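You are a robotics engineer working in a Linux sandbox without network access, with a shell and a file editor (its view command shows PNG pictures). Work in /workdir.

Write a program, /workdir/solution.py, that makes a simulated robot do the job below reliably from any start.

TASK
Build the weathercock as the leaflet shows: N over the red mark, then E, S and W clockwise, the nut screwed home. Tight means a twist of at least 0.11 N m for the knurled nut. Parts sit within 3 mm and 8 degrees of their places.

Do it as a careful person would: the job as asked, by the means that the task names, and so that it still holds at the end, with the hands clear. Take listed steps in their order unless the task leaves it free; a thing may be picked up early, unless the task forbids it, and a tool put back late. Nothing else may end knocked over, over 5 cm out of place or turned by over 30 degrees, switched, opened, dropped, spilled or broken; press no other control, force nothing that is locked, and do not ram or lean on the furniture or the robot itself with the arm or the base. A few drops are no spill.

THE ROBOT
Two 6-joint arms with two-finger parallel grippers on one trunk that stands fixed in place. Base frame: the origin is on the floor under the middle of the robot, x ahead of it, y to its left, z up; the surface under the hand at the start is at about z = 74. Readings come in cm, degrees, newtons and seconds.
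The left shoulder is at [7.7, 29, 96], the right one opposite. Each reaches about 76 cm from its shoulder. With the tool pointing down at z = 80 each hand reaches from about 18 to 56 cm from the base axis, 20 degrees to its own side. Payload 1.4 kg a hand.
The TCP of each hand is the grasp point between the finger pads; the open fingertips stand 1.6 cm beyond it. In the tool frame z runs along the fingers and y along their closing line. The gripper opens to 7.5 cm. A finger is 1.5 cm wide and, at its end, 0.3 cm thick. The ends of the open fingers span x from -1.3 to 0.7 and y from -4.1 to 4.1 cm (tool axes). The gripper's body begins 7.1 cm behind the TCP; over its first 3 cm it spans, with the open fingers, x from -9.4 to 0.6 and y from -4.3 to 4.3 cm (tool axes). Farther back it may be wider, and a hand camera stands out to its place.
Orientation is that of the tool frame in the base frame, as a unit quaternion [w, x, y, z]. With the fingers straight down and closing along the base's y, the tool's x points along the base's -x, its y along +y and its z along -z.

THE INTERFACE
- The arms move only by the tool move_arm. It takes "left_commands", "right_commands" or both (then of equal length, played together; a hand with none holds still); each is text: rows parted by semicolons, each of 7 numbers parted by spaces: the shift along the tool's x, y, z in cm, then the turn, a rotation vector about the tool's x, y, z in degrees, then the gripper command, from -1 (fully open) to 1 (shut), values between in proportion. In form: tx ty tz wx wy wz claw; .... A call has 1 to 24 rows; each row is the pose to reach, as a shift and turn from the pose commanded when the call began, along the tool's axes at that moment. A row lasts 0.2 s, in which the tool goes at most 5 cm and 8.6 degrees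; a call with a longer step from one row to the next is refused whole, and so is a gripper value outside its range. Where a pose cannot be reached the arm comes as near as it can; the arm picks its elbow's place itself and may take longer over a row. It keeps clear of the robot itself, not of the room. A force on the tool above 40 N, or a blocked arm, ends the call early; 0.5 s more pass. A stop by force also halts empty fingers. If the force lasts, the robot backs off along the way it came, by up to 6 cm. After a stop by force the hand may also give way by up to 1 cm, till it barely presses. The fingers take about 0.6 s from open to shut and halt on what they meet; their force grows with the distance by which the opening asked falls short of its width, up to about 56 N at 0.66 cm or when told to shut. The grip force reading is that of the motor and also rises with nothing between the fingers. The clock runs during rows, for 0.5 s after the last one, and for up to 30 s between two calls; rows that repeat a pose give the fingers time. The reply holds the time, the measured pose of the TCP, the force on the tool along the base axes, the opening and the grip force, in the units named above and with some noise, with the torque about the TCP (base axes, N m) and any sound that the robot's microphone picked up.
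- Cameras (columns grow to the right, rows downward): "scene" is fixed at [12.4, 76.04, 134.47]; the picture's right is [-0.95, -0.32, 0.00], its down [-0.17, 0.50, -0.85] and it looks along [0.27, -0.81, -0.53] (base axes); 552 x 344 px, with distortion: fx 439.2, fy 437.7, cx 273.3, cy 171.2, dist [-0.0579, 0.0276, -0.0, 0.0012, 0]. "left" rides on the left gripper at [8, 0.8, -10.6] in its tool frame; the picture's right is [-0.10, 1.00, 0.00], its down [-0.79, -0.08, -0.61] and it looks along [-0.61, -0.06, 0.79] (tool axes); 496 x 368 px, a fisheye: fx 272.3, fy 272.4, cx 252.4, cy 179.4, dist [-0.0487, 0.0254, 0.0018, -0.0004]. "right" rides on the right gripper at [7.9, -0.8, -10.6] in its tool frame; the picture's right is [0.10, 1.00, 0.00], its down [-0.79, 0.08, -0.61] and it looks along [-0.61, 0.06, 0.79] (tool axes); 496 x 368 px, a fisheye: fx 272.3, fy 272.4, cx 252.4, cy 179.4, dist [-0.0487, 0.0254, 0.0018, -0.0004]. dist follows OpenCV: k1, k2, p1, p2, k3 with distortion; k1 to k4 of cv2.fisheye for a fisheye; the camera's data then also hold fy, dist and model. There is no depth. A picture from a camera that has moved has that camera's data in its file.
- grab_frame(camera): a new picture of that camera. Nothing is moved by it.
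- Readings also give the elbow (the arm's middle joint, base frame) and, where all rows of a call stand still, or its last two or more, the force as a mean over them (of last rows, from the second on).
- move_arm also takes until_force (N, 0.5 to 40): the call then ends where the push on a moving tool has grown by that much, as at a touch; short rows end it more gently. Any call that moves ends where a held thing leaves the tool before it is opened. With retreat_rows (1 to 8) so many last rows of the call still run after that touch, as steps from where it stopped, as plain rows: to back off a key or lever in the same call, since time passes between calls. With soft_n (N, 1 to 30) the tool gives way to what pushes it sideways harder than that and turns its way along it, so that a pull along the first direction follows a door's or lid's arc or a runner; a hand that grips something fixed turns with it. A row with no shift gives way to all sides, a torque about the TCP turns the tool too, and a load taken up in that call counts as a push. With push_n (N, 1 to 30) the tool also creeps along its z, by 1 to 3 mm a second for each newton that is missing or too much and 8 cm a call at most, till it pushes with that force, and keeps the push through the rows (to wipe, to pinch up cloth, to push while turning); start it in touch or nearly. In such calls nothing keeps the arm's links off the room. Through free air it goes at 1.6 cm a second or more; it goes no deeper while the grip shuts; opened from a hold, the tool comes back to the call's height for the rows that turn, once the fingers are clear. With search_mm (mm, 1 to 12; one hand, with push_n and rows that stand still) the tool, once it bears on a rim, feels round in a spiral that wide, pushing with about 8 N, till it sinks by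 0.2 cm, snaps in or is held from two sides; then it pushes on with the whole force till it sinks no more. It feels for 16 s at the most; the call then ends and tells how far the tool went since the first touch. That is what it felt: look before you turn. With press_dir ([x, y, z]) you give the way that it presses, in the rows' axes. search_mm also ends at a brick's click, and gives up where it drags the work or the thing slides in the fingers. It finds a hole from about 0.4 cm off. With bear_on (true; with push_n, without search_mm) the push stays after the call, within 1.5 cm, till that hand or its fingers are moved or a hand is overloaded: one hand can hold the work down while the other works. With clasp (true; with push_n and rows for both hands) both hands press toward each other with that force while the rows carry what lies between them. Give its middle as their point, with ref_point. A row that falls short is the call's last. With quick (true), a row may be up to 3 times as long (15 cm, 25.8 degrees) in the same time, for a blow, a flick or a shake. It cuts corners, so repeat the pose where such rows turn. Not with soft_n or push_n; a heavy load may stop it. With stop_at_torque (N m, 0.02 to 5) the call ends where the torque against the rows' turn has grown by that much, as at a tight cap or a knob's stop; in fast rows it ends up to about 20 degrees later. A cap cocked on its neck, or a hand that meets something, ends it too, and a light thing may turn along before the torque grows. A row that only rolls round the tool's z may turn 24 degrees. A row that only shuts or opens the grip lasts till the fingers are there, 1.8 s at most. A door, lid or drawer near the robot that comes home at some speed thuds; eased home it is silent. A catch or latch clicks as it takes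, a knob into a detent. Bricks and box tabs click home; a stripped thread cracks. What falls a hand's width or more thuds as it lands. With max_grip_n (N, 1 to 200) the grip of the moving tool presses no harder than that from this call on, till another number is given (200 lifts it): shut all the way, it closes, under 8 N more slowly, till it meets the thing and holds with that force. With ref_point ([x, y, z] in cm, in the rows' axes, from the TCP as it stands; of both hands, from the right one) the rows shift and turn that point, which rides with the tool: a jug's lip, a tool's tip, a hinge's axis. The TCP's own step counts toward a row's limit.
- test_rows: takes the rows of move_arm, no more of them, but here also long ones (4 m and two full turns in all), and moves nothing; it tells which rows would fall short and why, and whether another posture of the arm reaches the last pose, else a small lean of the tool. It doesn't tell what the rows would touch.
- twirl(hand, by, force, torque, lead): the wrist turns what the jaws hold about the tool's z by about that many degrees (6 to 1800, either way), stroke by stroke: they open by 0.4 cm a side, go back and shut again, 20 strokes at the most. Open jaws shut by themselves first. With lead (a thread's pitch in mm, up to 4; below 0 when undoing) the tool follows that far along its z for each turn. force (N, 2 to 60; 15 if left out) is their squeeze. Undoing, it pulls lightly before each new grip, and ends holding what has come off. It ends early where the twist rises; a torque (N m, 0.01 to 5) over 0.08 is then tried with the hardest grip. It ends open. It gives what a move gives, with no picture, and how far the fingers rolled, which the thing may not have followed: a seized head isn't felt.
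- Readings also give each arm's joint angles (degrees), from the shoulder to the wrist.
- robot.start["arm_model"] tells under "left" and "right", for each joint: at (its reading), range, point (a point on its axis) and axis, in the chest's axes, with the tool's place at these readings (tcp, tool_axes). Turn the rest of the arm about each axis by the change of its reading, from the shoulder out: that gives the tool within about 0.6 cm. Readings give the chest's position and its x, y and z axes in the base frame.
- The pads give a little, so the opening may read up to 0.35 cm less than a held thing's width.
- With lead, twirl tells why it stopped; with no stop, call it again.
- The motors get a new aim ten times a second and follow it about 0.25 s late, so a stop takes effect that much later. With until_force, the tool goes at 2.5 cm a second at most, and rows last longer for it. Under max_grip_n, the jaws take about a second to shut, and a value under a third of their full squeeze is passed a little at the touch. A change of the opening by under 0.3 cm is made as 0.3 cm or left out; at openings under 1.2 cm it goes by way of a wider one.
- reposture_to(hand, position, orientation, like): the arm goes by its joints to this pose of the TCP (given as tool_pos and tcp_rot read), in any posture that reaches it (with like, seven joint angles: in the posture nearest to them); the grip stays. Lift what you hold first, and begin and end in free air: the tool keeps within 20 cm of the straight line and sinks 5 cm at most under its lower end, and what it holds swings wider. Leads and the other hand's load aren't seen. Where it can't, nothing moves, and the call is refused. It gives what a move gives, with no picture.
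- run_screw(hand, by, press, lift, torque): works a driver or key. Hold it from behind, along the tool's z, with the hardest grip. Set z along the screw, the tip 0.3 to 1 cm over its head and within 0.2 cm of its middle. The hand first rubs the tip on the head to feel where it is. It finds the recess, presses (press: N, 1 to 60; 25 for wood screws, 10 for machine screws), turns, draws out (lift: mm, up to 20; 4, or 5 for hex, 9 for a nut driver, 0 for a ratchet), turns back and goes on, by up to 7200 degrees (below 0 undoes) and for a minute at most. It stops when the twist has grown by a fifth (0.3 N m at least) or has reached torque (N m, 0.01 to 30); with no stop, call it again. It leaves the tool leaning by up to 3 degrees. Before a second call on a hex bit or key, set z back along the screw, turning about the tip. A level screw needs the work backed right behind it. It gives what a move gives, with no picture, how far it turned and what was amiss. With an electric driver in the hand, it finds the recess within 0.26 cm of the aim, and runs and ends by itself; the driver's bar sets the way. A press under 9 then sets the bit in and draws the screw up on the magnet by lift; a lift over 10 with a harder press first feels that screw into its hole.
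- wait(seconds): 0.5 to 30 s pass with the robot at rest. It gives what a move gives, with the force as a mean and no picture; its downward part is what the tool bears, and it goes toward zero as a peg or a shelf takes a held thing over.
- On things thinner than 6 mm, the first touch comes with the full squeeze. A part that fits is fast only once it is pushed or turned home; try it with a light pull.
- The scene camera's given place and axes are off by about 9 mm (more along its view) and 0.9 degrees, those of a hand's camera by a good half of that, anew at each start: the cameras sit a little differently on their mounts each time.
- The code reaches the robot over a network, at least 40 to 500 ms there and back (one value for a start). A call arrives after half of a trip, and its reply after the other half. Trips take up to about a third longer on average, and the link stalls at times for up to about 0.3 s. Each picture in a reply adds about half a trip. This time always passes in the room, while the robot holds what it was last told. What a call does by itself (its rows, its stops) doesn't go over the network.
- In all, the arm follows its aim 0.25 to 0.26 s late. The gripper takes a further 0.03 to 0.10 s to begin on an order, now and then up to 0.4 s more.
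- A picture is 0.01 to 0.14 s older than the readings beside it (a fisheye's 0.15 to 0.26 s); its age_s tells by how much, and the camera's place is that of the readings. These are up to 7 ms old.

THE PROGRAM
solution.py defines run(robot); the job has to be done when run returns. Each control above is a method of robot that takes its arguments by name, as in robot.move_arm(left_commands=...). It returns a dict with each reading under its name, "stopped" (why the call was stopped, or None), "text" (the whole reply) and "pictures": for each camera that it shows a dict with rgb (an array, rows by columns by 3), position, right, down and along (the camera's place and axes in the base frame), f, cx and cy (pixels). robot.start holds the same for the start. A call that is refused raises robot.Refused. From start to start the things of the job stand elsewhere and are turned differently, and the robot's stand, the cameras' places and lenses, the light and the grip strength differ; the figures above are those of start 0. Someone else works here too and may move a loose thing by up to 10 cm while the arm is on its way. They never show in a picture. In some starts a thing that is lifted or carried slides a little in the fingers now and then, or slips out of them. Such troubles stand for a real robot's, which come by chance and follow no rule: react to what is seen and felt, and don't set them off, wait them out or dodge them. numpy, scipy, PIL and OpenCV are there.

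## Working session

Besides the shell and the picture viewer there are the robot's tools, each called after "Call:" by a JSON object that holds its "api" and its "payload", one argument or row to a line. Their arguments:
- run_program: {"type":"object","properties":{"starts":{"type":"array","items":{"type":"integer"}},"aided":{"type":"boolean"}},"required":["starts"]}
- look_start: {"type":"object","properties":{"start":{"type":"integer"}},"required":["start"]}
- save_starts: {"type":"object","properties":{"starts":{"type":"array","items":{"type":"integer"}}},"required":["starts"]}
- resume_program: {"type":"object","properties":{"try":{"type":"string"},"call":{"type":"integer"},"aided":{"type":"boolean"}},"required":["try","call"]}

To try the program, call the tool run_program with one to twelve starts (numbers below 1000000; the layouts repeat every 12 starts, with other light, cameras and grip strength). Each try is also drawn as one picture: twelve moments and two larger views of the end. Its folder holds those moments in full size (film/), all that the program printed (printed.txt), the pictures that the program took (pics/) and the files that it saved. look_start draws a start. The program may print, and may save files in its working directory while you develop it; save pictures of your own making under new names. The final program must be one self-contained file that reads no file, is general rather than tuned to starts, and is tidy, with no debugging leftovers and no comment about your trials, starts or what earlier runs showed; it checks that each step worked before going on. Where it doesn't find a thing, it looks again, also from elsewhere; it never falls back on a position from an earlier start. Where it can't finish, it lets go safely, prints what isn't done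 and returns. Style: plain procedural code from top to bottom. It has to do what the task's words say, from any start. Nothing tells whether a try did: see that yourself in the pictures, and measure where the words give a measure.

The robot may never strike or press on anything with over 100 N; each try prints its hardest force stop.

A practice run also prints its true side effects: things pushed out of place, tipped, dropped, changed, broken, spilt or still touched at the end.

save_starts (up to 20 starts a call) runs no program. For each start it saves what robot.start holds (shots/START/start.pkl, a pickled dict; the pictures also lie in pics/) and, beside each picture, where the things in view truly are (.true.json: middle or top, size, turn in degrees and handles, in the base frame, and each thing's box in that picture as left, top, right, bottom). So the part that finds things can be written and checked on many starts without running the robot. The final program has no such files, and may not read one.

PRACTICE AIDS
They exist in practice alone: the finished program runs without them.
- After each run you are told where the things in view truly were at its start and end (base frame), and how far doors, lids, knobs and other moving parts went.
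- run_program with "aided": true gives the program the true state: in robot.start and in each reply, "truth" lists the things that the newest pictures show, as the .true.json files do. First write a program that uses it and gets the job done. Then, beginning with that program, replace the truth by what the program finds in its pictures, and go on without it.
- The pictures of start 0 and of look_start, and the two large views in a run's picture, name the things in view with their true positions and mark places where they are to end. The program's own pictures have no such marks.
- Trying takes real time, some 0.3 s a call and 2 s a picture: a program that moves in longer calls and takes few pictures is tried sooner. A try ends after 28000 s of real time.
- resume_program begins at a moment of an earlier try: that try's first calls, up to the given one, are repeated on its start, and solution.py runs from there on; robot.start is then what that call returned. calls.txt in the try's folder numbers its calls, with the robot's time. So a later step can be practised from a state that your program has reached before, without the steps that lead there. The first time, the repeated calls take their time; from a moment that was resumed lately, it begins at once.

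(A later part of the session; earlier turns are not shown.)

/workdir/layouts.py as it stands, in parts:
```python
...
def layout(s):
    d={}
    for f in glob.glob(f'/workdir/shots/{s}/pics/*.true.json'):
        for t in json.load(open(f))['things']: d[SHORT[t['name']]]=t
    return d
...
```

```bash
cd /workdir && cat src/d_shapes.py src/f_fitting.py
```

```text
# ---------------------------------------------------------------- shapes, each a set of convex pieces

def block(xs, ys, zs):
    return np.array(list(itertools.product(xs, ys, zs)), float)


def lathe(*profile, sides=24):
    """Corners of a body turned about z; the profile is pairs of radius and height."""
    angles = (np.arange(sides) + 0.5) * 2 * math.pi / sides
    return np.array([(r * math.cos(a), r * math.sin(a), z) for r, z in profile for a in angles])


def square(*profile):
    """Corners of a body with a square section; the profile is pairs of width and height."""
    return lathe(*[(width / math.sqrt(2), z) for width, z in profile], sides=4)


def plate(thickness, *outline):
    """Corners of an upright plate with an outline in x and z."""
    return np.array([(x, y, z) for x, z in outline for y in (-thickness / 2, thickness / 2)])


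def ball(radius, height):
    most = math.asin(height / 2 / radius)
    return lathe(*[(radius * math.cos(a), height / 2 + radius * math.sin(a)) for a in np.linspace(-most, most, 9)],
                 sides=20)


def strokes(width, *lines):
    """The plates of a letter at the end of a compass arm."""
    plates = []
    for line in lines:
        for a, b in zip(np.array(line[:-1], float), np.array(line[1:], float)):
            along = unit(b - a) * width / 2
            across, a, b = along[::-1] * (1, -1), a + LETTER_MIDDLE - 0.5 * along, b + LETTER_MIDDLE + 0.5 * along
            plates.append(plate(ROD_WIDTH, a + across, a - across, b + across, b - across))
    return plates


def convex(corners):
    """The planes of a convex hull, and its edges with the normals of the faces that meet there."""
    hull = ConvexHull(corners)
    faces, edges = hull.equations, []
    for face, (triangle, neighbours) in enumerate(zip(hull.simplices, hull.neighbors)):
        for k, other in enumerate(neighbours):
            if other > face and faces[face, :3] @ faces[other, :3] < 0.9999:
                edges.append(np.r_[corners[np.delete(triangle, k)], faces[[face, other], :3]])
    return faces[np.unique(faces.round(4), axis=0, return_index=True)[1]], np.array(edges)


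def make_shape(**pieces):
    """A shape from lists of convex pieces, one list for each material."""
    corners = [piece for group in pieces.values() for piece in group]
    planes, edges = zip(*map(convex, corners))
    every = np.vstack(corners)
    middle = (every.min(0) + every.max(0)) / 2
    return {"pieces": corners, "corners": every, "middle": middle, "radius": length(every - middle).max(),
            "material": np.array([material for material, group in pieces.items() for _ in group]),
            "planes": np.vstack(planes), "first": np.cumsum([0] + [len(group) for group in planes[:-1]]),
            "edges": np.vstack(edges), "edge piece": np.repeat(np.arange(len(edges)), [len(group) for group in edges])}


def bore(width, *heights, sides=16):
    """The dark mouths of a hole along z."""
    radius = width / 2 * (math.sqrt(2) if sides == 4 else 1)
    return [lathe((radius, z - 0.02), (radius, z + 0.02), sides=sides) for z in heights]


def outside(shape, points):
    """About how far points, in the shape's frame, lie outside it."""
    beyond = shape["planes"][:, :3] @ points.T + shape["planes"][:, 3:]
    return np.maximum.reduceat(beyond, shape["first"]).min(0)


def skin(shape):
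    """Points spread over the shape's surface."""
    if "skin" not in shape:
        step, points = np.clip(shape["radius"] / 20, 0.3, 1.0), []
        for piece in shape["pieces"]:
            for a, b, c in piece[ConvexHull(piece).simplices]:
                count = math.ceil(1.5 * max(length(a - b), length(b - c), length(c - a)) / step)
                u, v = np.array(np.triu_indices(count + 1))[:, :, None] / count
                points.append(a * u + b * (v - u) + c * (1 - v))
        points = np.vstack(points)
        shape["skin"] = points[np.unique((points / step).round(), axis=0, return_index=True)[1]]
    return shape["skin"]


ROD_WIDTH, LETTER_MIDDLE, SOCKET_OUT = 0.6, np.array([6.6, 0.8]), 3.1
LETTERS = {"N": [[(-1, -1.5), (-1, 1.5), (1, -1.5), (1, 1.5)]],
           "E": [[(1.1, 1.5), (-1, 1.5), (-1, -1.5), (1.1, -1.5)], [(-1, 0), (0.6, 0)]],
           "S": [[(1, 1.05), (0.5, 1.5), (-0.5, 1.5), (-1, 1.05), (-1, 0.45), (-0.5, 0), (0.5, 0), (1, -0.45),
                  (1, -1.05), (0.5, -1.5), (-0.5, -1.5), (-1, -1.05)]],
           "W": [[(-1.3, 1.5), (-0.6, -1.5), (0, 0.6), (0.6, -1.5), (1.3, 1.5)]]}
SHAPES = {
    "foot": make_shape(
        black=[lathe((7.5, 0), (7.5, 1.0), sides=40), lathe((2.3, 1.0), (1.6, 2.0))],
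        steel=[square((1.1, 2.0), (1.1, 9.0), (0.6, 9.6)), lathe((0.35, 9.5), (0.35, 17.2), sides=12),
               lathe((0.3, 17.2), (0.3, 19.3), (0.03, 19.6), sides=12)],
        red=[np.array([(x, y, z) for x, y in ((-7.3, 0), (-5.8, 1.2), (-5.8, -1.2)) for z in (1.0, 1.03)])]),
    "large ball": make_shape(copper=[ball(2.6, 4.6)], hole=bore(1.7, 0, 4.6)),
    "hub": make_shape(
        gold=[lathe((4.3, 0), (4.3, 1.6), sides=32), lathe((1.3, 1.6), (1.3, 3.0))],
        hole=bore(1.16, 0, 3.0, sides=4) + [carry(turn("z", a) @ shift(SOCKET_OUT), bore(1.06, 1.6, sides=4)[0])
                                           for a in (0, 90, 180, 270)]),
    "small ball": make_shape(copper=[ball(1.8, 3.2)], hole=bore(0.8, 0, 3.2)),
    "ring": make_shape(white=[lathe((1.2, 0), (1.2, 0.8))], hole=bore(0.8, 0, 0.8)),
    "arrow": make_shape(
        black=[lathe((1.2, 0), (1.2, 2.4))] + [block((s * 1.15, s * 7.3), (-0.3, 0.3), (0.9, 1.5)) for s in (-1, 1)],
        gold=[plate(0.5, (6.6, 0), (6.6, 2.4), (10.2, 1.2))]
        + [plate(0.5, (-5.2, 1.2), (-6.0, z), (-10.2, z), (-9.4, 1.2)) for z in (0, 2.4)],
        hole=bore(0.8, 0, 2.4)),
    "nut": make_shape(gold=[lathe((1.4, 0), (1.4, 1.2))], hole=bore(0.7, 0, 1.2)),
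    "cockerel": make_shape(
        copper=[lathe((1.6, 0), (1.6, 2.0), (0.6, 2.6)), plate(0.8, (-0.5, 2.4), (0.5, 2.4), (1.1, 3.6), (-1.1, 3.6)),
                plate(0.8, (-1.0, 3.4), (1.4, 3.4), (2.6, 4.0), (3.1, 5.0), (3.1, 6.2), (1.2, 6.9), (-1.0, 6.6),
                      (-2.9, 4.7), (-2.0, 3.9)),
                plate(0.8, (1.2, 6.8), (3.1, 6.2), (3.2, 9.0), (2.9, 10.2), (2.1, 10.2), (1.8, 9.7), (2.0, 8.4)),
                plate(0.8, (3.0, 8.4), (3.0, 9.2), (3.9, 8.7)),
                plate(0.8, (-1.0, 6.6), (-1.5, 7.9), (-2.4, 8.9), (-3.5, 9.1), (-4.7, 8.4), (-5.6, 7.0), (-6.0, 5.7),
                      (-3.6, 3.9), (-2.0, 3.9))],
        hole=bore(0.7, 0)),
    "rack": make_shape(wood=[block((-10, 10), (-3.6, 1.0), (0, 2.0)), block((-10, 10), (2.4, 3.6), (0, 2.0)),
                             block((-10, 10), (1.0, 2.4), (0, 0.6))]),
    "leaflet": make_shape(paper=[plate(43, (0, 0), (19, 26.8), (19, 0))]),
}
for letter, lines in LETTERS.items():
    SHAPES[letter] = make_shape(
        black=[square((1.6, 0), (1.6, 1.6)), square((0.8, -1.6), (1.0, -1.4), (1.0, 0)),
               block((0.8, 5.5), (-ROD_WIDTH / 2, ROD_WIDTH / 2), (0.55, 1.05))],
        gold=strokes(0.55, *lines))

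FINGER = [block((-0.45, 0.62), (0, 0.22), [1.58]), block((-1.8, 0.6), (0, 0.45), [0]),
          block((-4.7, 0.55), (0.1, 1.5), [-3]),
          np.vstack([block([-9.3], (0.2, 2.3), [-5.2]), block((-9.3, 0.5), (0.2, 2.4), (-5.5, -6.9))])]
PALM = [block((-9.4, 0.6), (-4.3, 4.3), (-8.6, -6.2)), block((-9.4, -7), (-3.2, 3.2), (-11, -8.6)),
        lathe((3.0, -8.6), (3.0, -20), sides=8) - (4.4, 0, 0), block((-1.5, 8), (-0.9, 0.9), (-12.9, -11.9)),
        carry(shift(8.8, 0, -12.3) @ turn("y", -37.5), block((-1.15, 1.15), (-2.1, 2.1), (-1.15, 1.15)))]
LINKS = {1: make_shape(black=[lathe((4.2, -3), (4.2, 30), sides=8)]),
         2: make_shape(black=[block((-9.5, 3.5), (-3.5, 3.5), (-3.5, 6)), block((-9.5, -2.5), (-3.5, 3.5), (6, 27.5))]),
         3: make_shape(black=[block((-9, 3.5), (-3.5, 3.5), (-2, 10.9))])}
grippers = {}


def gripper(gap):
    """The gripper's shape in the tool's frame."""
    gap = round(max(0.0, gap), 2)
    if gap not in grippers:
        grippers[gap] = make_shape(black=PALM + [(np.vstack(FINGER[k:k + 2]) + (0, gap / 2, 0)) * (1, s, 1)
                                                 for k in range(3) for s in (-1, 1)])
    return grippers[gap]


# ---------------------------------------------------------------- fitting shapes to pictures

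things = {}


def thing_pose(thing, stances):
    """A thing's pose in the base frame; that of a held thing is kept in its tool's frame."""
    return stances[thing["hand"]]["frames"][6] @ thing["pose"] if thing["hand"] else thing["pose"]


def robot_pieces(stances):
    pieces = []
    for stance in stances.values():
        pieces.append((gripper(stance["gap"]), stance["frames"][6]))
        pieces += [(shape, stance["frames"][k]) for k, shape in LINKS.items()]
    return pieces


def first_hits(scene, eye, points):
    """For the rays from the eye through points: where they first meet a shape (1 at the point), and its material."""
    nearest, material = np.full(len(points), np.inf), np.full(len(points), "", "U6")
    ways = unit(points - eye)
    for shape, pose in scene:
        middle = carry(pose, shape["middle"]) - eye
        near = np.flatnonzero(length(middle - np.maximum(ways @ middle, 0)[:, None] * ways) < shape["radius"])
        if len(near):
            normals = shape["planes"][:, :3] @ pose[:3, :3].T
            closing = normals @ (points[near] - eye).T + 1e-9
            meet = -(normals @ (eye - pose[:3, 3]) + shape["planes"][:, 3])[:, None] / closing
            enter = np.maximum.reduceat(np.where(closing < 0, meet, -np.inf), shape["first"])
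            leave = np.minimum.reduceat(np.where(closing > 0, meet, np.inf), shape["first"])
            enter[(enter > leave) | (enter < 0.02)] = np.inf
            closer = enter.min(0) < nearest[near]
            nearest[near[closer]] = enter.min(0)[closer]
            material[near[closer]] = shape["material"][enter.argmin(0)[closer]]
    return nearest, material


def in_picture(view, pixels, border=8):
    lens = view["lens"]
    inside = (pixels > border) & (pixels < np.subtract(lens["size"], border + 1))
    return inside.all(-1) & (length(pixels - lens["middle"]) < 1.0 * lens["focus"][0])


def outline(shape, pose, view, scene):
    """Points on the shape's visible outlines (in its frame), the outward ways in the picture, and the materials."""
    eye, edges = carry(inverse(pose), view["camera"][:3, 3]), shape["edges"]
    facing = np.einsum("nkd,nd->nk", edges[:, 2:], eye - edges[:, 0]) > 0
    chosen = np.flatnonzero(facing[:, 0] != facing[:, 1])
    spans = length(np.cross(unit(edges[chosen, 0] - eye), unit(edges[chosen, 1] - eye))) * view["lens"]["focus"][0]
    ends = np.cumsum(spans)
    at = np.arange(1.0, ends[-1], max(2.0, ends[-1] / 400))
    k = np.searchsorted(ends, at)
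    a, b, left, right = edges[chosen[k]].transpose(1, 0, 2)
    points = b + (a - b) * ((ends[k] - at) / spans[k])[:, None]
    depth, material = length(points - eye), shape["material"][shape["edge piece"][chosen[k]]]
    out = unit(np.cross(a - eye, b - eye))
    out *= (np.sign((out * (left + right)).sum(1)) * depth / view["lens"]["focus"][0])[:, None]
    pixels, ahead, aside = project(view, carry(pose, [points, points + 0.02 * unit(b - a), points + out]))
    ways = unit(ahead - pixels)[:, ::-1] * (1, -1)
    ways *= np.sign((ways * (aside - pixels)).sum(1))[:, None]
    reach, met = first_hits(scene, view["camera"][:3, 3], carry(pose, np.vstack([points - 0.5 * out, points + 1.5 * out])))
    (inner, outer), (inner_met, outer_met) = reach.reshape(2, -1), met.reshape(2, -1)
    good = in_picture(view, pixels) & (inner_met == material) & (abs(inner - 1) * depth < 1.0)
    good &= (outer_met != material) & ((1 - outer) * depth < 0.6)
    return points[good], ways[good], material[good]


CONTRAST = {"black": (-0.8, -1.6, -0.8), "hole": (-1.6, -0.8, 0), "gold": (0.8, 1.6, -2.4), "copper": (3.2, -1.8, -1.4),
            "red": (3, -2, -1), "white": (2.4, 1.2, 0), "wood": (3, 0, -3), "paper": (3, 0, 0), "steel": (0, 0, 0)}


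def find_edges(view, pixels, ways, material, search):
    """The three likeliest edges across each point of an outline: how far out they lie, and how well they suit."""
    offsets = np.arange(-search - 2, search + 2.1, 0.5)
    lines = pixels[:, None] + offsets[:, None] * ways[:, None]
    along = 0.7 * ways[:, None, ::-1] * (1, -1)
    colour = sum(sample(view["image"], lines + side * along) for side in (-1, 0, 1)) / 3
    slope = length(colour[:, 2:] - colour[:, :-2])
    before, here, after = slope[:, 2:-4], slope[:, 3:-3], slope[:, 4:-2]
    tint = np.log(colour + 12)
    step = tint[:, 1:-7] - tint[:, 7:-1]
    suits = np.einsum("nkc,nc->nk", step, np.array([CONTRAST[name] for name in material]))
    suits = np.where((material == "steel")[:, None], 2 * length(step), suits)
    suits = np.clip(suits, 0, 1) * here / (here + 0.25 * here.max(1, keepdims=True) + 3) * 1.3
    suits *= (here > before) & (here >= after)
    places = offsets[4:-4] + 0.25 * (before - after) / np.minimum(before + after - 2 * here, -1e-6)
    best = np.argsort(-suits, 1)[:, :3]
    suits = np.take_along_axis(suits, best, 1)
    return np.take_along_axis(places, best, 1) * (suits > 0), suits


def scene_of(view, others):
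    """All shapes, with their poses, that may hide something in a view."""
    return robot_pieces(view["stances"]) + [(thing["shape"], thing_pose(thing, view["stances"])) for thing in others]


def trace(view, thing, scene, search):
    """The thing's outline in a view with the edges found near it, or None if none of it shows."""
    pose = thing_pose(thing, view["stances"])
    if carry(inverse(view["camera"]) @ pose, thing["shape"]["middle"])[2] < 0:
        return None
    points, ways, material = outline(thing["shape"], pose, view, scene)
    if len(points) < 4:
        return None
    pixels = project(view, carry(pose, points))
    places, suits = find_edges(view, pixels, ways, material, search)
    return {"view": view, "thing": thing, "points": points, "ways": ways, "material": material,
            "edges": places + (pixels * ways).sum(1)[:, None], "suits": suits}


def trace_misses(found):
    """How far the found edges lie from the outline, and how the outline moves with a shift of its points."""
    view, ways = found["view"], found["ways"]
    points = carry(thing_pose(found["thing"], view["stances"]), found["points"])
    across = (project(view, points + np.vstack([np.zeros(3), 0.001 * np.eye(3)])[:, None]) * ways).sum(2)
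    return found["edges"] - across[0][:, None], points, (across[1:] - across[0]).T / 0.001


def support(traces):
    """The share of outline points that lie on a suiting edge."""
    if not traces:
        return 0.0
    return np.concatenate([(np.exp(-0.5 * (trace_misses(found)[0] / 0.9) ** 2) * np.minimum(1, 2 * found["suits"])).max(1)
                           for found in traces]).mean()


def fit(fitted, views, others=(), searches=(8, 4, 3), play=True):
    """Moves things, within their spreads, till their outlines lie on the edges in the views.

    A thing's spread holds the shifts and turns that it may make, as columns, in its own frame about its "pivot".
    With play, the arms' joints may give a little in each view too. Each thing is told its "support",
    how many outline points "showed", and the "doubt" (covariance) that is left.
    """
    stances = list({id(stance): stance for view in views for stance in view["stances"].values()}.values()) * play
    column = {id(item): 6 * k for k, item in enumerate(fitted + stances)}
    state = np.concatenate([np.zeros(6 * len(fitted))] + [stance["play"] / JOINT_PLAY for stance in stances])
    starts = [thing["pose"] @ shift(*thing["pivot"]) for thing in fitted]
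    others = [thing for thing in others if id(thing) not in column]
    for search in searches:
        scenes = [scene_of(view, fitted + others) for view in views]
        traces = [found for view, scene in zip(views, scenes) for thing in fitted
                  if (found := trace(view, thing, scene, search))]
        for scale in np.geomspace(max(0.8, search / 2), 0.8 if search == searches[-1] else max(0.8, search / 5), 5):
            normal, pull = np.eye(len(state)), -state
            for found in traces:
                view, thing = found["view"], found["thing"]
                misses, points, slopes = trace_misses(found)
                shares = found["suits"] * np.exp(-0.5 * (misses / scale) ** 2)
                weight = shares.sum(1) / (shares.sum(1) + 0.15)
                miss = (shares * misses).sum(1) / (shares.sum(1) + 1e-9)
                pose = thing_pose(thing, view["stances"])
                moves = np.zeros((len(points), len(state)))
                turns = np.radians(np.cross(points - carry(pose, thing["pivot"]), slopes))
                moves[:, column[id(thing)]:][:, :6] = np.c_[slopes @ pose[:3, :3], turns @ pose[:3, :3]] @ thing["spread"]
                for hand, sign in ((view["hand"], -1), (thing["hand"], 1)):
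                    if hand and play:
                        stance = view["stances"][hand]
                        joints = np.c_[slopes, np.radians(np.cross(points, slopes))] @ jacobian(hand, stance["frames"], 0)
                        moves[:, column[id(stance)]:][:, :6] += sign * joints * JOINT_PLAY
                weight /= (1.2 * scale) ** 2 * (1 + len(points) / 150)
                normal += moves.T * weight @ moves
                pull = pull + moves.T @ (weight * miss)
            state = state + np.linalg.solve(normal, pull)
            for thing, start, values in zip(fitted, starts, state.reshape(-1, 6)):
                thing["pose"] = start @ twist(thing["spread"] @ values) @ shift(*-thing["pivot"])
            for stance, values in zip(stances, state.reshape(-1, 6)[len(fitted):]):
                stance["play"] = values * JOINT_PLAY
            for view in views * play:
                place_view(view)
    doubt = np.linalg.inv(normal)
    for k, thing in enumerate(fitted):
        own = [found for found in traces if found["thing"] is thing]
        thing.update(support=support(own), showed=sum(len(found["points"]) for found in own),
                     doubt=thing["spread"] @ doubt[6 * k:6 * k + 6, 6 * k:6 * k + 6] @ thing["spread"].T)
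    return traces


def new_thing(name, pose, hand=None):
    return {"name": name, "shape": SHAPES[name], "pose": pose, "hand": hand, "pivot": SHAPES[name]["middle"],
            "spread": np.zeros((6, 6))}


def loosen(thing, shifts, turns, axes=np.eye(4)):
    """Sets how far a fit may shift and turn the thing, along the given axes of the frame that it is kept in."""
    back = thing["pose"][:3, :3].T @ axes[:3, :3]
    thing["spread"] = np.kron(np.eye(2), back) * np.r_[np.ones(3) * shifts, np.ones(3) * turns]
    return thing
```

```bash
cd /workdir && cat src/e_calibration.py dev_cal.py dev_base.py dbg.py
```

```text
# ---------------------------------------------------------------- calibration

MAP_CORNER, MAP_STEP, MAP_SIZE = np.array([12.0, -70.0]), 0.125, (1120, 656)
JOINT_PLAY = np.array([0.1, 0.05, 0.05, 0.07, 0.07, 0.12])
ARM_SPREAD = np.r_[[3.0] * 6, 0.01, 0.02, 0.04, 0.2, 0.3, 0.2, 0.01, 0.01, 0.01, 0.07, 0.07, 0.05, [0.35] * 3, [0.8] * 3]
STAND_SPREAD = np.array([0.001, 0.001, 1.0, 1.0, 1.0, 0.001])


def map_points(cells, height=TABLE):
    """The places of cells (column, row) of the table's map."""
    flat = MAP_CORNER + MAP_STEP * np.asarray(cells, float)[..., ::-1]
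    return np.concatenate([flat, np.full(flat.shape[:-1] + (1,), height)], -1)


def map_pixels(view, height=TABLE):
    """For each cell of the map its pixel in the view, and whether the view shows it well."""
    points = map_points(np.dstack(np.meshgrid(np.arange(3.5, MAP_SIZE[0], 8), np.arange(3.5, MAP_SIZE[1], 8))), height)
    rays = points - view["camera"][:3, 3]
    good = ((length(rays) < 65) & (unit(rays)[..., 2] < -0.35)).astype(np.uint8)
    pixels = cv2.resize(project(view, points).astype(np.float32), MAP_SIZE, interpolation=cv2.INTER_LINEAR)
    good = cv2.resize(good, MAP_SIZE, interpolation=cv2.INTER_NEAREST)
    return pixels, (good > 0) & (sample(view["clear"], pixels) > 0)


def table_grain(view):
    """The view laid flat on the table: its fine pattern, where that is valid, and where the table is bare."""
    pixels, good = map_pixels(view)
    colour = np.log(cv2.remap(view["rgb"], pixels, None, cv2.INTER_CUBIC).astype(np.float32) + 12)
    smooth = cv2.blur(colour, (7, 7))
    usual = np.median(smooth[good][::7], 0) if good.any() else np.zeros(3)
    off = smooth - usual.astype(np.float32)
    foreign = (abs(off[..., 0] - off[..., 2]) > 0.25) | (abs(off[..., 1]) > 0.6)
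    grain = colour[..., 0] - cv2.blur(cv2.blur(colour[..., 0], (13, 13)), (13, 13))
    return (grain, cv2.erode(good.astype(np.uint8), np.ones((25, 25), np.uint8), borderValue=0) > 0,
            cv2.dilate(foreign.astype(np.uint8), np.ones((27, 27), np.uint8)) == 0)


def grain_spots(grain, good, bare, lines):
    """The most telling spot in each patch of the map, and how well it is fixed in each direction.

    Plain lines count only if asked for and only on the bare table.
    """
    smooth = cv2.GaussianBlur(grain, (0, 0), 1)
    along_x, along_y = np.gradient(smooth)
    xx, xy, yy = (cv2.GaussianBlur(product, (0, 0), 4) for product in (along_x ** 2, along_x * along_y, along_y ** 2))
    mean, half = (xx + yy) / 2, np.hypot((xx - yy) / 2, xy)
    worth = good * np.where(bare & lines, mean - 0.9 * half, (mean - half) * (half < 0.8 * mean))
    spots = []
    for top, left in itertools.product(range(0, MAP_SIZE[1], 28), range(0, MAP_SIZE[0], 28)):
        _, best, _, (x, y) = cv2.minMaxLoc(worth[top:top + 28, left:left + 28])
        if best > 1e-5:
            x, y = x + left, y + top
            patch = np.stack([part[max(0, y - 10):y + 11, max(0, x - 10):x + 11].ravel() for part in (along_x, along_y)])
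            strength, ways = np.linalg.eigh(patch @ patch.T)
            share = strength[0] / strength[1]
            spots.append((x, y, ways.T * [[math.sqrt(share) * (share > 0.08)], [1]]))
    return spots


def best_match(patch, window, firm):
    """How far from the window's middle the patch fits, or None if no place stands out."""
    scores = cv2.matchTemplate(window, patch, cv2.TM_CCOEFF_NORMED)
    half = len(scores) // 2
    if not firm[0].any():
        sideways = np.tensordot([-firm[1, 1], firm[1, 0]], np.mgrid[-half:half + 1, -half:half + 1], 1)
        scores[abs(sideways) > 1.5] -= 1
    _, best, _, (x, y) = cv2.minMaxLoc(scores)
    if best < 0.75 or min(x, y) < 1 or max(x, y) > 2 * half - 1:
        return None
    scores[max(0, y - 3):y + 4, max(0, x - 3):x + 4] = -1
    if scores.max() > best - 0.08:
        return None
    found = window[y:y + 21, x:x + 21]
    patch, found = ((part - part.mean()) / part.std() for part in (patch, found))
    slopes = np.stack([part.ravel() for part in np.gradient((patch + found) / 2)], 1)
    normal = slopes.T @ slopes
    fine = np.linalg.solve(normal + 0.01 * np.trace(normal) * np.eye(2), slopes.T @ (patch - found).ravel())
    return np.array([x, y]) - half + np.clip(fine[::-1], -1, 1)


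def match_grain(views, search, across):
    """Pairs of pixels in two views that show the same spot on the table or on a thing that lies there."""
    flats = [table_grain(view) for view in views]
    reach, matches, bare_spots = 10 + search, {}, []
    for i, (grain, good, bare) in enumerate(flats):
        for x, y, firm in grain_spots(grain, good, bare, search < 12):
            if min(x, y, MAP_SIZE[0] - 1 - x, MAP_SIZE[1] - 1 - y) < reach:
                continue
            bare_spots.append(bare[y, x])
            for j, (other, other_good, _) in enumerate(flats):
                if j != i and other_good[y, x] and (across or views[j]["hand"] == views[i]["hand"]):
                    off = best_match(grain[y - 10:y + 11, x - 10:x + 11],
                                     other[y - reach:y + reach + 1, x - reach:x + reach + 1], firm)
                    if off is not None and other_good[y + round(off[1]), x + round(off[0])]:
                        matches.setdefault((i, j), []).append(((x, y), (x, y) + off, len(bare_spots) - 1, firm))
    for (i, j), found in matches.items():
        first, second, spot, firm = (np.array(column) for column in zip(*found))
        matches[i, j] = project(views[i], map_points(first)), project(views[j], map_points(second)), spot, firm
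    return matches, np.array(bare_spots)


def place_view(view):
    """Works out the arms' links and the view's camera from the readings, with the play that the joints had."""
    for hand, stance in view["stances"].items():
        stance["frames"] = true_chain(hand, stance["q"], stance["play"])
    view["camera"] = view["stances"][view["hand"]]["frames"][6] @ arms[view["hand"]]["mount"]


def spot_moves(view, pixels, heights):
    """The spots behind pixels, and how they move with the camera's shift and turn."""
    spots = cast(view, pixels, TABLE + heights)
    rays = spots - view["camera"][:3, 3]
    flat = np.eye(3)[:2] - (rays[:, :2] / rays[:, 2:])[:, :, None] * [0, 0, 1]
    return spots[:, :2], np.concatenate([flat, np.radians(np.cross(rays[:, None], flat))], 2)


def calibration_moves(views):
    """How each camera moves with its arm's 24 constants, with the robot's stand and with the play of its joints."""
    moves = np.zeros((6 * len(views), 54 + 6 * len(views)))
    for i, view in enumerate(views):
        hand, eye, rows = view["hand"], view["camera"][:3, 3], slice(6 * i, 6 * i + 6)
        stance = view["stances"][hand]
        joints, torque = jacobian(hand, stance["frames"], eye), weight_torque(hand, stance["q"])
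        first = 24 * HANDS.index(hand)
        moves[rows, first:first + 24] = np.hstack([joints, joints * torque, joints * np.tanh(torque / 0.03),
                                                   np.kron(np.eye(2), view["camera"][:3, :3])])
        moves[rows, 48:54] = np.eye(6)
        moves[6 * i:6 * i + 3, 51:54] = np.radians(np.cross(np.eye(3), eye - (0, 0, TABLE))).T
        moves[rows, 54 + 6 * i:60 + 6 * i] = joints
    return moves


def adjust(views, matches, bare, state, coarse):
    """Fits the arms' constants so that the matched spots fall together; gives the share of them that does."""
    spread = np.r_[ARM_SPREAD, ARM_SPREAD, STAND_SPREAD, np.tile(JOINT_PLAY, len(views))]
    heights, count = np.zeros(len(bare)), 6 * len(views)
    for scale in np.r_[np.geomspace(coarse, 0.04, 12), [0.04] * 4]:
        normal, pull, misses = np.zeros((count, count)), np.zeros(count), []
        coupling = np.zeros((len(bare), count))
        own = np.where(bare, 1 / scale ** 2 / (1 + (heights / 0.15) ** 2) ** 2, 0) + 0.2
        own_pull = -own * heights
        for (i, j), (first, second, spot, firm) in matches.items():
            a, a_moves = spot_moves(views[i], first, heights[spot])
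            b, b_moves = spot_moves(views[j], second, heights[spot])
            miss = firm @ (a - b)[:, :, None]
            misses.append(length(miss[:, :, 0]))
            weight = (1 / (1 + (misses[-1] / scale) ** 2) / (2 * scale))[:, None, None]
            miss, moves = weight * miss, weight * firm @ np.concatenate([a_moves, -b_moves], 2)
            lift = -moves[:, :, 2:3] - moves[:, :, 8:9]
            index = np.r_[6 * i:6 * i + 6, 6 * j:6 * j + 6]
            normal[np.ix_(index, index)] += np.einsum("nka,nkb->ab", moves, moves)
            pull[index] -= (moves * miss).sum((0, 1))
            coupling[np.ix_(spot, index)] += (lift * moves).sum(1)
            own[spot] += (lift ** 2).sum((1, 2))
            own_pull[spot] -= (lift * miss).sum((1, 2))
        normal -= coupling.T / own @ coupling
        pull -= coupling.T @ (own_pull / own)
        moves = calibration_moves(views)
        step = np.linalg.solve(moves.T @ normal @ moves + np.diag(spread ** -2), moves.T @ pull - state / spread ** 2)
        heights = np.clip(heights + (own_pull - coupling @ (moves @ step)) / own, -3, 10)
        state += step
        for arm, change in zip(arms.values(), step[:48].reshape(2, 4, 6)):
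            arm["offset"] += change[0]
            arm["flex"] += change[1]
            arm["slack"] += change[2]
            arm["mount"] = arm["mount"] @ twist(change[3])
            arm["stand"] = about((0, 0, TABLE), twist(step[48:54])) @ arm["stand"]
        for view, play in zip(views, state[54:].reshape(-1, 6)):
            view["stances"][view["hand"]]["play"] = play
            place_view(view)
    return np.mean(np.concatenate(misses) < 0.06)


POSES=[(29, -14, 116, 48, 100, 7), (67, -11, 144, -10, 142, 108), (1, 46, 41, 73, 94, 100), (3, 3, 140, -11, 30, 111), (-70, 4, 125, 76, 40, 57), (23, 44, 40, 75, 88, 4), (43, 42, 47, 60, 91, 12), (55, -6, 146, -10, 148, -84), (30, 26, 91, 74, 139, -85), (51, 19, 111, 78, 158, 9), (24, 27, 71, 79, 100, -96), (9, -4, 109, 54, 67, -107), (-32, 3, 135, -23, 51, -107)]
PARK=np.array([-35.,-15,110,60,90,0])
VIEWS=[]
def lowest(h,q): return carry(true_chain(h,q)[6],[[0,4,1.6],[0,-4,1.6],[10,0,-10],[0,0,0],[-9,4,-7],[-9,-4,-7]])[:,2].min()
def goq(h,q,floor=97):
    q=np.array(q,float); q0=arms[h]['q']; n=max(3,int(abs(q-q0).max()/4.5)+1); ts=(1-np.cos(np.pi*np.arange(1,n+1)/n))/2
    floor=min(floor,lowest(h,q0)-.3,lowest(h,q)-.3)
    for b in np.arange(0,60,3):
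        path=[q0+(q-q0)*t-np.array([0,b,0,0,0,0])*np.sin(np.pi*t)**.6 if t<1-1e-9 else q for t in ts]
        if min(lowest(h,p) for p in path)>=floor: break
    ok=follow(h,path)
    if not ok: print('STOP',link['reply']['text'][-400:])
    learn_bias(h); return ok
def snap(h,tag=''):
    r=link['robot'].grab_frame(camera=h); p=r['pictures'][h]
    v=dict(hand=h,rgb=p['rgb'],q=arms[h]['q'].copy(),lens=arms[h]['lens'],play=np.zeros(6),tag=tag,state={k:(arms[k]['q'].copy(),arms[k]['gap']) for k in HANDS},truth=r.get('truth'))
    place_view(v); VIEWS.append(v); return v
def dev_calibrate():
    goq('right',PARK); views=[]
    for h in HANDS:
        own=[]
        for q in POSES: goq(h,q); own.append(snap(h,'cal'))
        goq(h,PARK)
        st=np.array([v['rgb'].max(2) for v in own]); m=(np.percentile(st,60,axis=0)<85).astype(np.uint8)
        m=cv2.morphologyEx(m,cv2.MORPH_CLOSE,np.ones((15,15),np.uint8)); m[330:,100:400]=1
        for v in own: v['clear']=(cv2.dilate(m,np.ones((7,7),np.uint8))==0).astype(np.uint8)
        views+=own
    state=np.zeros(54+6*len(views))
    for search,across,coarse in ((24,False,3),(32,True,3),(10,True,.3)):
        m,bare=match_grain(views,search,across); print(adjust(views,m,bare,state,coarse),sum(len(x[0]) for x in m.values()))
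    print(state[:54].reshape(9,6)); print(state[54:].reshape(-1,6).std(0))
    return views
def save(): pickle.dump((VIEWS,arms),open('views.pkl','wb'))
def load_cal(path):
    V,A=pickle.load(open(path,'rb'))
    for h in HANDS:
        for k in ('stand','offset','flex','slack','mount'): arms[h][k]=A[h][k]
    return V
import pickle, time
np.set_printoptions(precision=2,suppress=True,linewidth=200)
from lib import *
import pickle
from sheet import sheet
np.set_printoptions(precision=2,suppress=True,linewidth=200)
def upgrade(V):
    for v in V:
        if 'stances' not in v:
            v['stances']={h:dict(q=v['state'][h][0],gap=v['state'][h][1],play=v['play'] if h==v['hand'] else np.zeros(6)) for h in HANDS}
        v['image']=v['rgb'].astype(np.float32); place_view(v)
    return V
def load(path):
    V,A=pickle.load(open(path,'rb'))
    for h in HANDS: arms[h].update(A[h])
    return upgrade(V)
def draw(v,traces,centre=None,half=None,size=400,label='',gamma=.7):
    if centre is None: c=np.array([248,184.]); half=248
    else: c=project(v,np.array(centre)); half=half*272/length(v['camera'][:3,3]-centre)
    k=size/2/half; M=np.array([[-k,0,size/2+k*c[0]],[0,-k,size/2+k*c[1]]])
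    im=cv2.warpAffine(v['rgb'],M,(size,size),flags=cv2.INTER_CUBIC); im=(255*(im/255.)**gamma).astype(np.uint8)
    for f in traces:
        if f is None or f['view'] is not v: continue
        m,p,_=trace_misses(f); px=project(v,p); ok=(np.exp(-.5*(m/.9)**2)*np.minimum(1,2*f['suits'])).max(1)
        for q,o in zip(px@M[:,:2].T+M[:,2],ok): cv2.circle(im,(int(q[0]*16),int(q[1]*16)),18,(0,255,0) if o>.5 else (255,0,0),-1,cv2.LINE_AA,4)
    cv2.putText(im,label,(4,14),0,.5,(255,0,255)); return im
def wire(v,scene,scale=1.3):
    im=cv2.resize((255*(v['rgb']/255.)**.6).astype(np.uint8),None,fx=scale,fy=scale,interpolation=cv2.INTER_CUBIC)
    for sh,pose in scene:
        eye=carry(inverse(pose),v['camera'][:3,3]); E=sh['edges']; fc=np.einsum('nkd,nd->nk',E[:,2:],eye-E[:,0])>0
        for a,b in E[fc[:,0]!=fc[:,1],:2]:
            P=carry(pose,np.linspace(a,b,8))
            if carry(inverse(v['camera']),P)[:,2].min()>.5: cv2.polylines(im,[(((project(v,P)+.5)*scale-.5)*16).astype(np.int32)],False,(255,0,0),1,cv2.LINE_AA,4)
    return im[::-1,::-1]
from layouts import layout
GAUGE=shift(-1.0,-.72,0)@about((54,-4,74),turn('z',-.9))
LONG={'large':'large ball','small':'small ball','cock':'cockerel'}
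def truth_things(s,gauge=GAUGE):
    out={}
    for n,t in layout(s).items():
        n=LONG.get(n,n); T=gauge@shift(t['centre'][0],t['centre'][1],74)@turn('z',t['yaw'])
        if n in LETTERS: T=T@shift(-3.7,.5,.8)@turn('y',4.3)@turn('x',90)
        if n=='foot': T=T@turn('z',90)
        if n=='cockerel': T=T@shift(1,0,0)
        out[n]=new_thing(n,T)
    return out
def near_views(V,p,n):
    def cost(v):
        px=project(v,np.array(p)); e=v['camera'][:3,3]-p
        ok=(40<px[0]<455) and 30<px[1]<(135 if abs(px[0]-250)<190 and abs(px[0]-240)>45 else 260) and carry(inverse(v['camera']),p)[2]>0
        return length(e)+1000*(not ok)
    return sorted(V,key=cost)[:n]
```

View /workdir/start0/pics/000_scene.png

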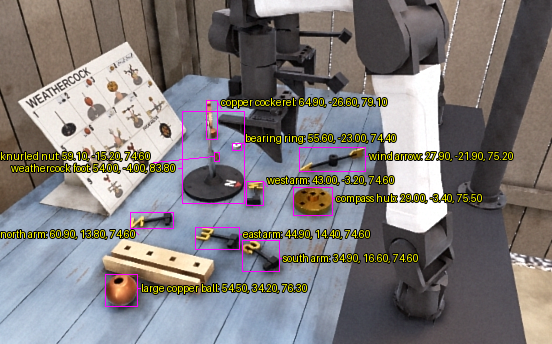

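```bash
cd /workdir && cat layouts.py rect.py t_fit.py sheet.py e6.py; ls runs v | head -100; python3 - <<'E'
from layouts import layout
for s in range(12):
    L=layout(s)
    print(s,' | '.join('%s %.0f,%.0f y%.0f%s'%(n,t['centre'][0],t['centre'][1],t['yaw'],(' z%.1f'%t['size'][2] if n in 'NESW' and t['size'][2]>2.5 else '')) for n,t in L.items()))
print(layout(0))
E
```

```text
import json,glob,numpy as np,cv2
SHORT={'large copper ball':'large','compass hub':'hub','north arm':'N','east arm':'E','south arm':'S','west arm':'W','small copper ball':'small','bearing ring':'ring','wind arrow':'arrow','copper cockerel':'cock','knurled nut':'nut','weathercock foot':'foot'}
def layout(s):
    d={}
    for f in glob.glob(f'/workdir/shots/{s}/pics/*.true.json'):
        for t in json.load(open(f))['things']: d[SHORT[t['name']]]=t
    return d
if __name__=='__main__':
    ims=[]
    for s in range(12):
        d=layout(s); im=np.full((330,480,3),255,np.uint8); P=lambda x,y:(int(240-y*3.8),int(350-x*3.8))
        for sg in(1,-1):
            for r in (20,50,60): cv2.circle(im,P(6,30*sg),int(r*3.8),(225,225,225),1)
        for n,t in d.items():
            x,y,z=t['centre']; a=np.radians(t['yaw']); L=t['size'][0]/2
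            if n in 'NESW' or n in('arrow','cock'):
                cv2.arrowedLine(im,P(x-L*np.cos(a),y-L*np.sin(a)),P(x+L*np.cos(a),y+L*np.sin(a)),(0,0,200) if t['tilt']>45 or n not in 'NESW' else (0,150,0),2,tipLength=.2)
            else: cv2.circle(im,P(x,y),int(L*3.8),(200,0,0),1)
            cv2.putText(im,n,P(x,y-2),0,.4,(0,0,0),1)
        if 'foot' in d:
            x,y,_=d['foot']['centre']; cv2.line(im,P(x+18,y+21),P(x+18,y-21),(0,0,0),1)
        cv2.putText(im,str(s),(5,20),0,.7,(0,0,0),2); cv2.rectangle(im,(0,0),(479,329),(0,0,0))
        ims.append(im)
        print(s,' '.join(f"{n}({t['centre'][0]:.0f},{t['centre'][1]:.0f},{t['yaw']:.0f})" for n,t in d.items()))
    cv2.imwrite('v/layouts.png',np.vstack([np.hstack(ims[i:i+4]) for i in range(0,12,4)]))
from lib import *
import pickle
from sheet import sheet
np.set_printoptions(precision=2,suppress=True,linewidth=200)
def load(run):
    V,A=pickle.load(open(run+'/views.pkl','rb'))
    for h in HANDS: arms[h].update(A[h])
    return V
def rect(v,T,ax,ay,fix,rx,ry,res,label='',gamma=.6,grid=1):
    """picture on a plane of frame T: columns along axis ax, rows along axis ay"""
    a=np.arange(rx[0],rx[1],res); b=np.arange(ry[0],ry[1],res); P=np.full((len(b),len(a),3),float(fix)); P[...,ax]=a[None]; P[...,ay]=b[:,None]
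    im=cv2.remap(v['rgb'],project(v,carry(T,P)).astype(np.float32),None,cv2.INTER_CUBIC); im=(255*(im/255.)**gamma).astype(np.uint8); o=im.copy()
    for x in np.arange(np.ceil(rx[0]/grid)*grid,rx[1],grid):
        c=int(round((x-rx[0])/res)); cv2.line(o,(c,0),(c,len(b)),(255,0,0) if round(x/grid)%5==0 else (0,255,0),1)
    for y in np.arange(np.ceil(ry[0]/grid)*grid,ry[1],grid):
        c=int(round((y-ry[0])/res)); cv2.line(o,(0,c),(len(a),c),(255,0,0) if round(y/grid)%5==0 else (0,255,0),1)
    im=cv2.addWeighted(im,.8,o,.2,0)
    for x in np.arange(np.ceil(rx[0]/grid/5)*5*grid,rx[1],5*grid): cv2.putText(im,'%g'%x,(int((x-rx[0])/res),len(b)-4),0,.45,(255,0,0))
    for y in np.arange(np.ceil(ry[0]/grid/5)*5*grid,ry[1],5*grid): cv2.putText(im,'%g'%y,(2,int((y-ry[0])/res)),0,.45,(255,0,0))
    cv2.putText(im,label,(30,14),0,.5,(255,0,0)); return im
def old_views(run):
    from sheet import pics
    out=[]
    L=pickle.load(open(run+'/log.pkl','rb'))
    for h in HANDS: arms[h].pop('swing',None)
    for e in L:
        read(e['r'])
        if e['kind']=='pic' and e['h']!='scene':
            h=e['h']; v=dict(hand=h,rgb=e['pic']['rgb'],q=arms[h]['q'].copy(),lens=arms[h]['lens'],play=np.zeros(6),tag=e['tag'],state={k:(arms[k]['q'].copy(),arms[k]['gap']) for k in HANDS}); place_view(v); out.append(v)
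    return out
from layouts import layout
GAUGE=shift(-1.0,-.72,0)@about((54,-4,74),turn('z',-.9))
def truth_pose(t): return GAUGE@shift(*t['centre'])@turn('z',t['yaw'])
def best(V,p,n,w=None):
    def cost(v):
        px=project(v,np.array(p)); e=v['camera'][:3,3]-p
        ok=(40<px[0]<455) and 30<px[1]<(135 if abs(px[0]-250)<190 and abs(px[0]-240)>45 else 260) and carry(inverse(v['camera']),p)[2]>0
        return length(e)/(abs(unit(e)@w)+.01 if w is not None else 1)+1000*(not ok)
    return sorted(range(len(V)),key=lambda i:cost(V[i]))[:n]
from dbg import *
import time
V=load('all0.pkl'); V=V[:26]+V[38:]; Th=truth_things(0)
Th['rack']=new_thing('rack',GAUGE@shift(53.5,25.6,74))
for t in Th.values(): loosen(t,(.5,.5,.1),(.2,2 if t['name'] in LETTERS else .2,5))
out=[]
for n,t in Th.items():
    c=carry(t['pose'],t['pivot']); vs=near_views(V,c,8); t0=time.time(); p0=t['pose']
    tr=fit([t],vs,Th.values())
    print(n,round(t['support'],2),t['showed'],untwist(inverse(p0)@t['pose']),round(time.time()-t0,2))
    out+=[draw(v,tr,c,t['shape']['radius']*(.75 if n not in('arrow','foot','rack') else .9),320,n) for v in vs[:3]]
sheet(out,6,'v/a.png')
pickle.dump({n:t['pose'] for n,t in Th.items()},open('poses0.pkl','wb'))
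import pickle,sys,numpy as np,cv2
def sheet(ims,cols,out,scale=1,labels=None):
    ims=[cv2.resize(np.ascontiguousarray(i),None,fx=scale,fy=scale,interpolation=cv2.INTER_CUBIC) for i in ims]
    if labels: 
        for i,l in zip(ims,labels): cv2.putText(i,str(l),(30,22),0,0.6,(255,0,0),2)
    H=max(i.shape[0] for i in ims);W=max(i.shape[1] for i in ims)
    ims=[cv2.copyMakeBorder(i,0,H-i.shape[0],0,W-i.shape[1],0) for i in ims]
    while len(ims)%cols: ims.append(ims[0]*0)
    cv2.imwrite(out,np.vstack([np.hstack(ims[i:i+cols]) for i in range(0,len(ims),cols)])[...,::-1])
def pics(run): return [e for e in pickle.load(open(run+'/log.pkl','rb')) if e['kind']=='pic']
if __name__=='__main__':
    P=pics(sys.argv[1]); idx=eval(sys.argv[2]); cols=int(sys.argv[3]); sc=float(sys.argv[4])
    sheet([P[i]['pic']['rgb'][::-1,::-1] if P[i]['h']!='scene' else P[i]['pic']['rgb'] for i in idx],cols,'v/a.png',sc,[f"{i} {P[i]['tag']}" for i in idx])
def camera_pose(h,target,direction,dist,spin,px):
    r=to_rays(arms[h]['lens'],px); R=Rotation.align_vectors([direction],[r])[0].as_matrix(); R=Rotation.from_rotvec(direction*spin,degrees=True).as_matrix()@R
    C=shift(*(target-direction*dist)); C[:3,:3]=R; return C@inverse(arms[h]['mount'])
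def cloud(h,q):
    F=true_chain(h,q); return np.vstack([np.linspace(F[2][:3,3],F[3][:3,3],8),F[4:6,:3,3],carry(F[6],[[0,3,0],[0,-3,0],[-4,3,-8],[-4,-3,-8],[8,0,-10],[3,0,-12]])])
def run(robot):
    connect(robot); learn_cameras(robot.start); import os; print(os.getcwd(),os.cpu_count(),os.path.exists('/workdir/runs')); load_cal('/workdir/runs/008_start0/views.pkl')
    rng=np.random.default_rng(0)
    for a,b in (('left','right'),('right','left')):
        s=SIDE[a]; goq(b,PARK)
        for n,(p,az,tilt,roll) in enumerate([((38,8,96),-40,30,0),((38,8,96),-40,30,80),((38,8,96),-40,30,-100),((40,6,96),-70,75,0),((40,6,96),-70,75,90),((40,6,96),-70,75,-90),((42,6,96),10,70,90),((42,6,96),10,70,-60),((42,6,96),10,70,0)] if a=='left' else [((38,8,96),-40,30,0),((40,6,96),-70,75,90),((42,6,96),10,70,-60)]):
            T=tool_pose((p[0],p[1]*s,p[2]),az*s,tilt,roll*s); q=readings_for(a,T)
            if joint_room(a,q)<1: print('skip',p,az,tilt,roll,q); continue
            if length(cloud(a,q)[:,None]-cloud(b,arms[b]['q'])).min()<22: goq(b,PARK*[.3,1,1,1,1,1])
            goq(a,q,94.8); T=tool(a); target=carry(T,[-1,0,-6]); c=[]
            for _ in range(8000):
                d=unit(rng.normal(size=3)); 
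                if d[2]>.05: continue
                qq=readings_for(b,camera_pose(b,target,d,28,rng.uniform(-180,180),(252,105)))
                if joint_room(b,qq)>4 and qq[1]>-40 and lowest(b,qq)>94.8 and tool(b)[0,3]<62 and length(cloud(a,q)[:,None]-cloud(b,qq)).min()>9: c.append((d,qq))
            print(len(c))
            if not c: continue
            for w in ([1,0,0],[-1,0,0],[0,0,-1]):
                d,qq=max(c,key=lambda x:x[0]@w-abs(x[1]-arms[b]['q']).max()/500)
                if min(length(cloud(a,q)[:,None]-cloud(b,arms[b]['q']+(qq-arms[b]['q'])*t)).min() for t in np.linspace(0,1,12))<8: goq(b,PARK*[.3,1,1,1,1,1])
                if min(length(cloud(a,q)[:,None]-cloud(b,arms[b]['q']+(qq-arms[b]['q'])*t)).min() for t in np.linspace(0,1,12))<8: continue
                goq(b,qq,94.8); snap(b,'other')
            goq(b,np.r_[arms[b]['q'][0]-25,arms[b]['q'][1:]])
        goq(b,PARK); goq(a,POSES[0])
        for g in (7.5,5,2.5,1,0,7.5):
            arms[a]['opening']=g; send(a,[arms[a]['aim']]*4); snap(a,'grip')
        goq(a,PARK); save()
runs:
002_start1
003_start0
004_start0
005_start0
005_start12
006_start0
007_start0
008_start0
009_start0

v:
a.png
all_left.png
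all_right.png
all_scene.png
b.png
layouts.png
leaf.png
spin.png
0 large 54,34 y-177 | hub 29,-3 y-35 | N 61,14 y27 z4.2 | E 45,14 y-1 z4.2 | S 35,17 y-29 z4.2 | W 43,-3 y-67 z4.3 | small 48,-30 y73 | ring 56,-23 y-138 | arrow 28,-22 y45 | cock 65,-27 y-64 | nut 59,-15 y-43 | foot 54,-4 y-90
1 large 33,12 y89 | hub 55,17 y-95 | N 38,23 y87 z4.2 | E 64,27 y-94 z4.2 | S 69,38 y-120 z4.2 | W 58,47 y-67 z4.3 | small 34,2 y136 | ring 45,-38 y1 | arrow 31,-19 y-57 | cock 60,-31 y125 | nut 42,-8 y168 | foot 54,1 y-90
2 large 38,18 y-5 | hub 50,46 y4 | N 31,25 y-6 z4.2 | E 64,30 y99 z4.2 | S 56,18 y159 z4.2 | W 39,2 y146 z4.3 | small 53,-28 y-2 | ring 50,-19 y98 | arrow 51,-42 y17 | cock 35,-23 y-160 | nut 60,-17 y-79 | foot 54,1 y-90
3 large 43,18 y172 | hub 56,22 y148 | N 70,11 y42 z4.2 | E 34,34 y129 z4.2 | S 64,36 y106 z4.2 | W 33,10 y-12 z4.3 | small 33,-10 y78 | ring 43,-41 y-53 | arrow 47,-20 y50 | cock 63,-15 y-156 | nut 38,-2 y-34
4 large 33,15 y-123 | hub 61,11 y81 | N 49,13 y84 z4.2 | E 70,34 y-124 z4.2 | S 35,5 y134 z4.2 | W 52,33 y28 z4.3 | small 38,-46 y-51 | ring 49,-29 y64 | arrow 37,-18 y-157 | cock 71,-35 y-83 | nut 54,-17 y-105 | foot 54,-4 y-90
5 large 36,14 y57 | hub 44,33 y142 | N 43,48 y-69 z4.2 | E 69,32 y175 z4.2 | S 75,43 y-157 z4.2 | W 59,31 y71 z4.3 | small 36,4 y-87 | ring 50,0 y151 | arrow 48,-24 y-161 | cock 62,-2 y-129 | nut 44,-3 y65 | foot 59,16 y-90
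6 large 30,39 y-57 | hub 50,27 y-154 | N 58,46 y-177 z4.2 | E 64,29 y-109 z4.2 | S 35,12 y-111 z4.2 | W 33,27 y128 z4.3 | small 55,-6 y27 | ring 66,9 y74 | arrow 28,-14 y101 | cock 48,-19 y68 | nut 46,-2 y-153 | foot 54,11 y-90
7 large 46,17 y-11 | hub 35,-4 y60 | N 66,34 y69 z4.2 | E 32,29 y-51 z4.2 | S 36,10 y124 z4.2 | W 56,18 y46 z4.3 | small 45,-32 y42 | ring 46,-26 y45 | arrow 38,-16 y2 | cock 67,-19 y100 | nut 53,-34 y-119
8 large 46,25 y-114 | hub 57,20 y-30 | N 35,19 y-138 z4.2 | E 66,22 y91 z4.2 | S 39,41 y-34 z4.2 | W 42,9 y-179 z4.3 | small 46,-30 y-20 | ring 46,-17 y144 | arrow 27,-26 y-44 | cock 71,-29 y-125 | nut 60,-13 y95 | foot 54,1 y-90
9 large 38,13 y127 | hub 66,32 y6 | N 37,45 y-2 z4.2 | E 71,53 y-40 z4.2 | S 36,27 y-105 z4.2 | W 53,26 y145 z4.3 | small 45,-26 y-161 | ring 55,-10 y-80 | arrow 49,-2 y12 | cock 34,-23 y-26 | nut 66,1 y85 | foot 54,11 y-90
10 large 26,21 y50 | hub 51,17 y147 | N 48,41 y-14 z4.2 | E 41,24 y86 z4.2 | S 67,37 y116 z4.2 | W 35,25 y-146 z4.3 | small 69,-12 y-83 | ring 35,-6 y166 | arrow 34,-39 y-178 | cock 48,-25 y2 | nut 52,-19 y-13 | foot 54,1 y-90
11 large 47,25 y-47 | hub 58,26 y173 | N 63,39 y61 z4.2 | E 48,50 y65 z4.2 | S 39,35 y-37 z4.2 | W 34,10 y-90 z4.3 | small 38,-3 y-31 | ring 68,-19 y-133 | arrow 47,-11 y-79 | cock 60,-6 y-114 | nut 38,-29 y-120 | foot 54,11 y-90
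{'large': {'name': 'large copper ball', 'centre': [54.5, 34.2, 76.3], 'size': [5.4, 5.1, 4.6], 'yaw': -177.0, 'tilt': 0, 'foot_top_z': [74.0, 78.6], 'box': [373, 183, 402, 214]}, 'hub': {'name': 'compass hub', 'centre': [29.0, -3.4, 75.5], 'size': [8.6, 8.6, 3.0], 'yaw': -35.0, 'tilt': 0, 'foot_top_z': [74.0, 77.0], 'box': [94, 39, 164, 110]}, 'N': {'name': 'north arm', 'centre': [60.9, 13.8, 74.6], 'size': [8.9, 1.6, 4.2], 'yaw': 27.0, 'tilt': 90, 'foot_top_z': [73.4, 75.7], 'box': [256, 212, 293, 246]}, 'E': {'name': 'east arm', 'centre': [44.9, 14.4, 74.6], 'size': [8.9, 1.6, 4.2], 'yaw': -1.0, 'tilt': 90, 'foot_top_z': [73.4, 75.7], 'box': [258, 128, 285, 181]}, 'S': {'name': 'south arm', 'centre': [34.9, 16.6, 74.6], 'size': [9.0, 1.6, 4.2], 'yaw': -29.0, 'tilt': 90, 'foot_top_z': [73.4, 75.7], 'box': [255, 56, 311, 121]}, 'W': {'name': 'west arm', 'centre': [43.0, -3.2, 74.6], 'size': [9.1, 1.6, 4.3], 'yaw': -67.0, 'tilt': 90, 'foot_top_z': [73.4, 75.7], 'box': [131, 140, 186, 174]}, 'small': {'name': 'small copper ball', 'centre': [47.5, -29.6, 75.6], 'size': [3.8, 3.6, 3.2], 'yaw': 73.0, 'tilt': 0, 'foot_top_z': [74.0, 77.2], 'box': [46, 188, 63, 207]}, 'ring': {'name': 'bearing ring', 'centre': [55.6, -23.0, 74.4], 'size': [2.4, 2.4, 0.8], 'yaw': -138.0, 'tilt': 0, 'foot_top_z': [74.0, 74.8], 'box': [90, 216, 101, 227]}, 'arrow': {'name': 'wind arrow', 'centre': [27.9, -21.9, 75.2], 'size': [20.4, 2.4, 2.4], 'yaw': 45.0, 'tilt': 0, 'foot_top_z': [74.0, 76.4], 'box': [-14, 45, 93, 143]}, 'cock': {'name': 'copper cockerel', 'centre': [64.9, -26.6, 79.1], 'size': [10.0, 3.2, 10.3], 'yaw': -64.0, 'tilt': 0, 'foot_top_z': [74.0, 84.3]}, 'nut': {'name': 'knurled nut', 'centre': [59.1, -15.2, 74.6], 'size': [2.8, 2.8, 1.2], 'yaw': -43.0, 'tilt': 0, 'foot_top_z': [74.0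, 75.2]}, 'foot': {'name': 'weathercock foot', 'centre': [54.0, -4.0, 83.8], 'size': [15.0, 15.0, 19.6], 'yaw': -90.0, 'tilt': 0, 'foot_top_z': [74.0, 93.6], 'box': [133, 178, 214, 243]}}
```

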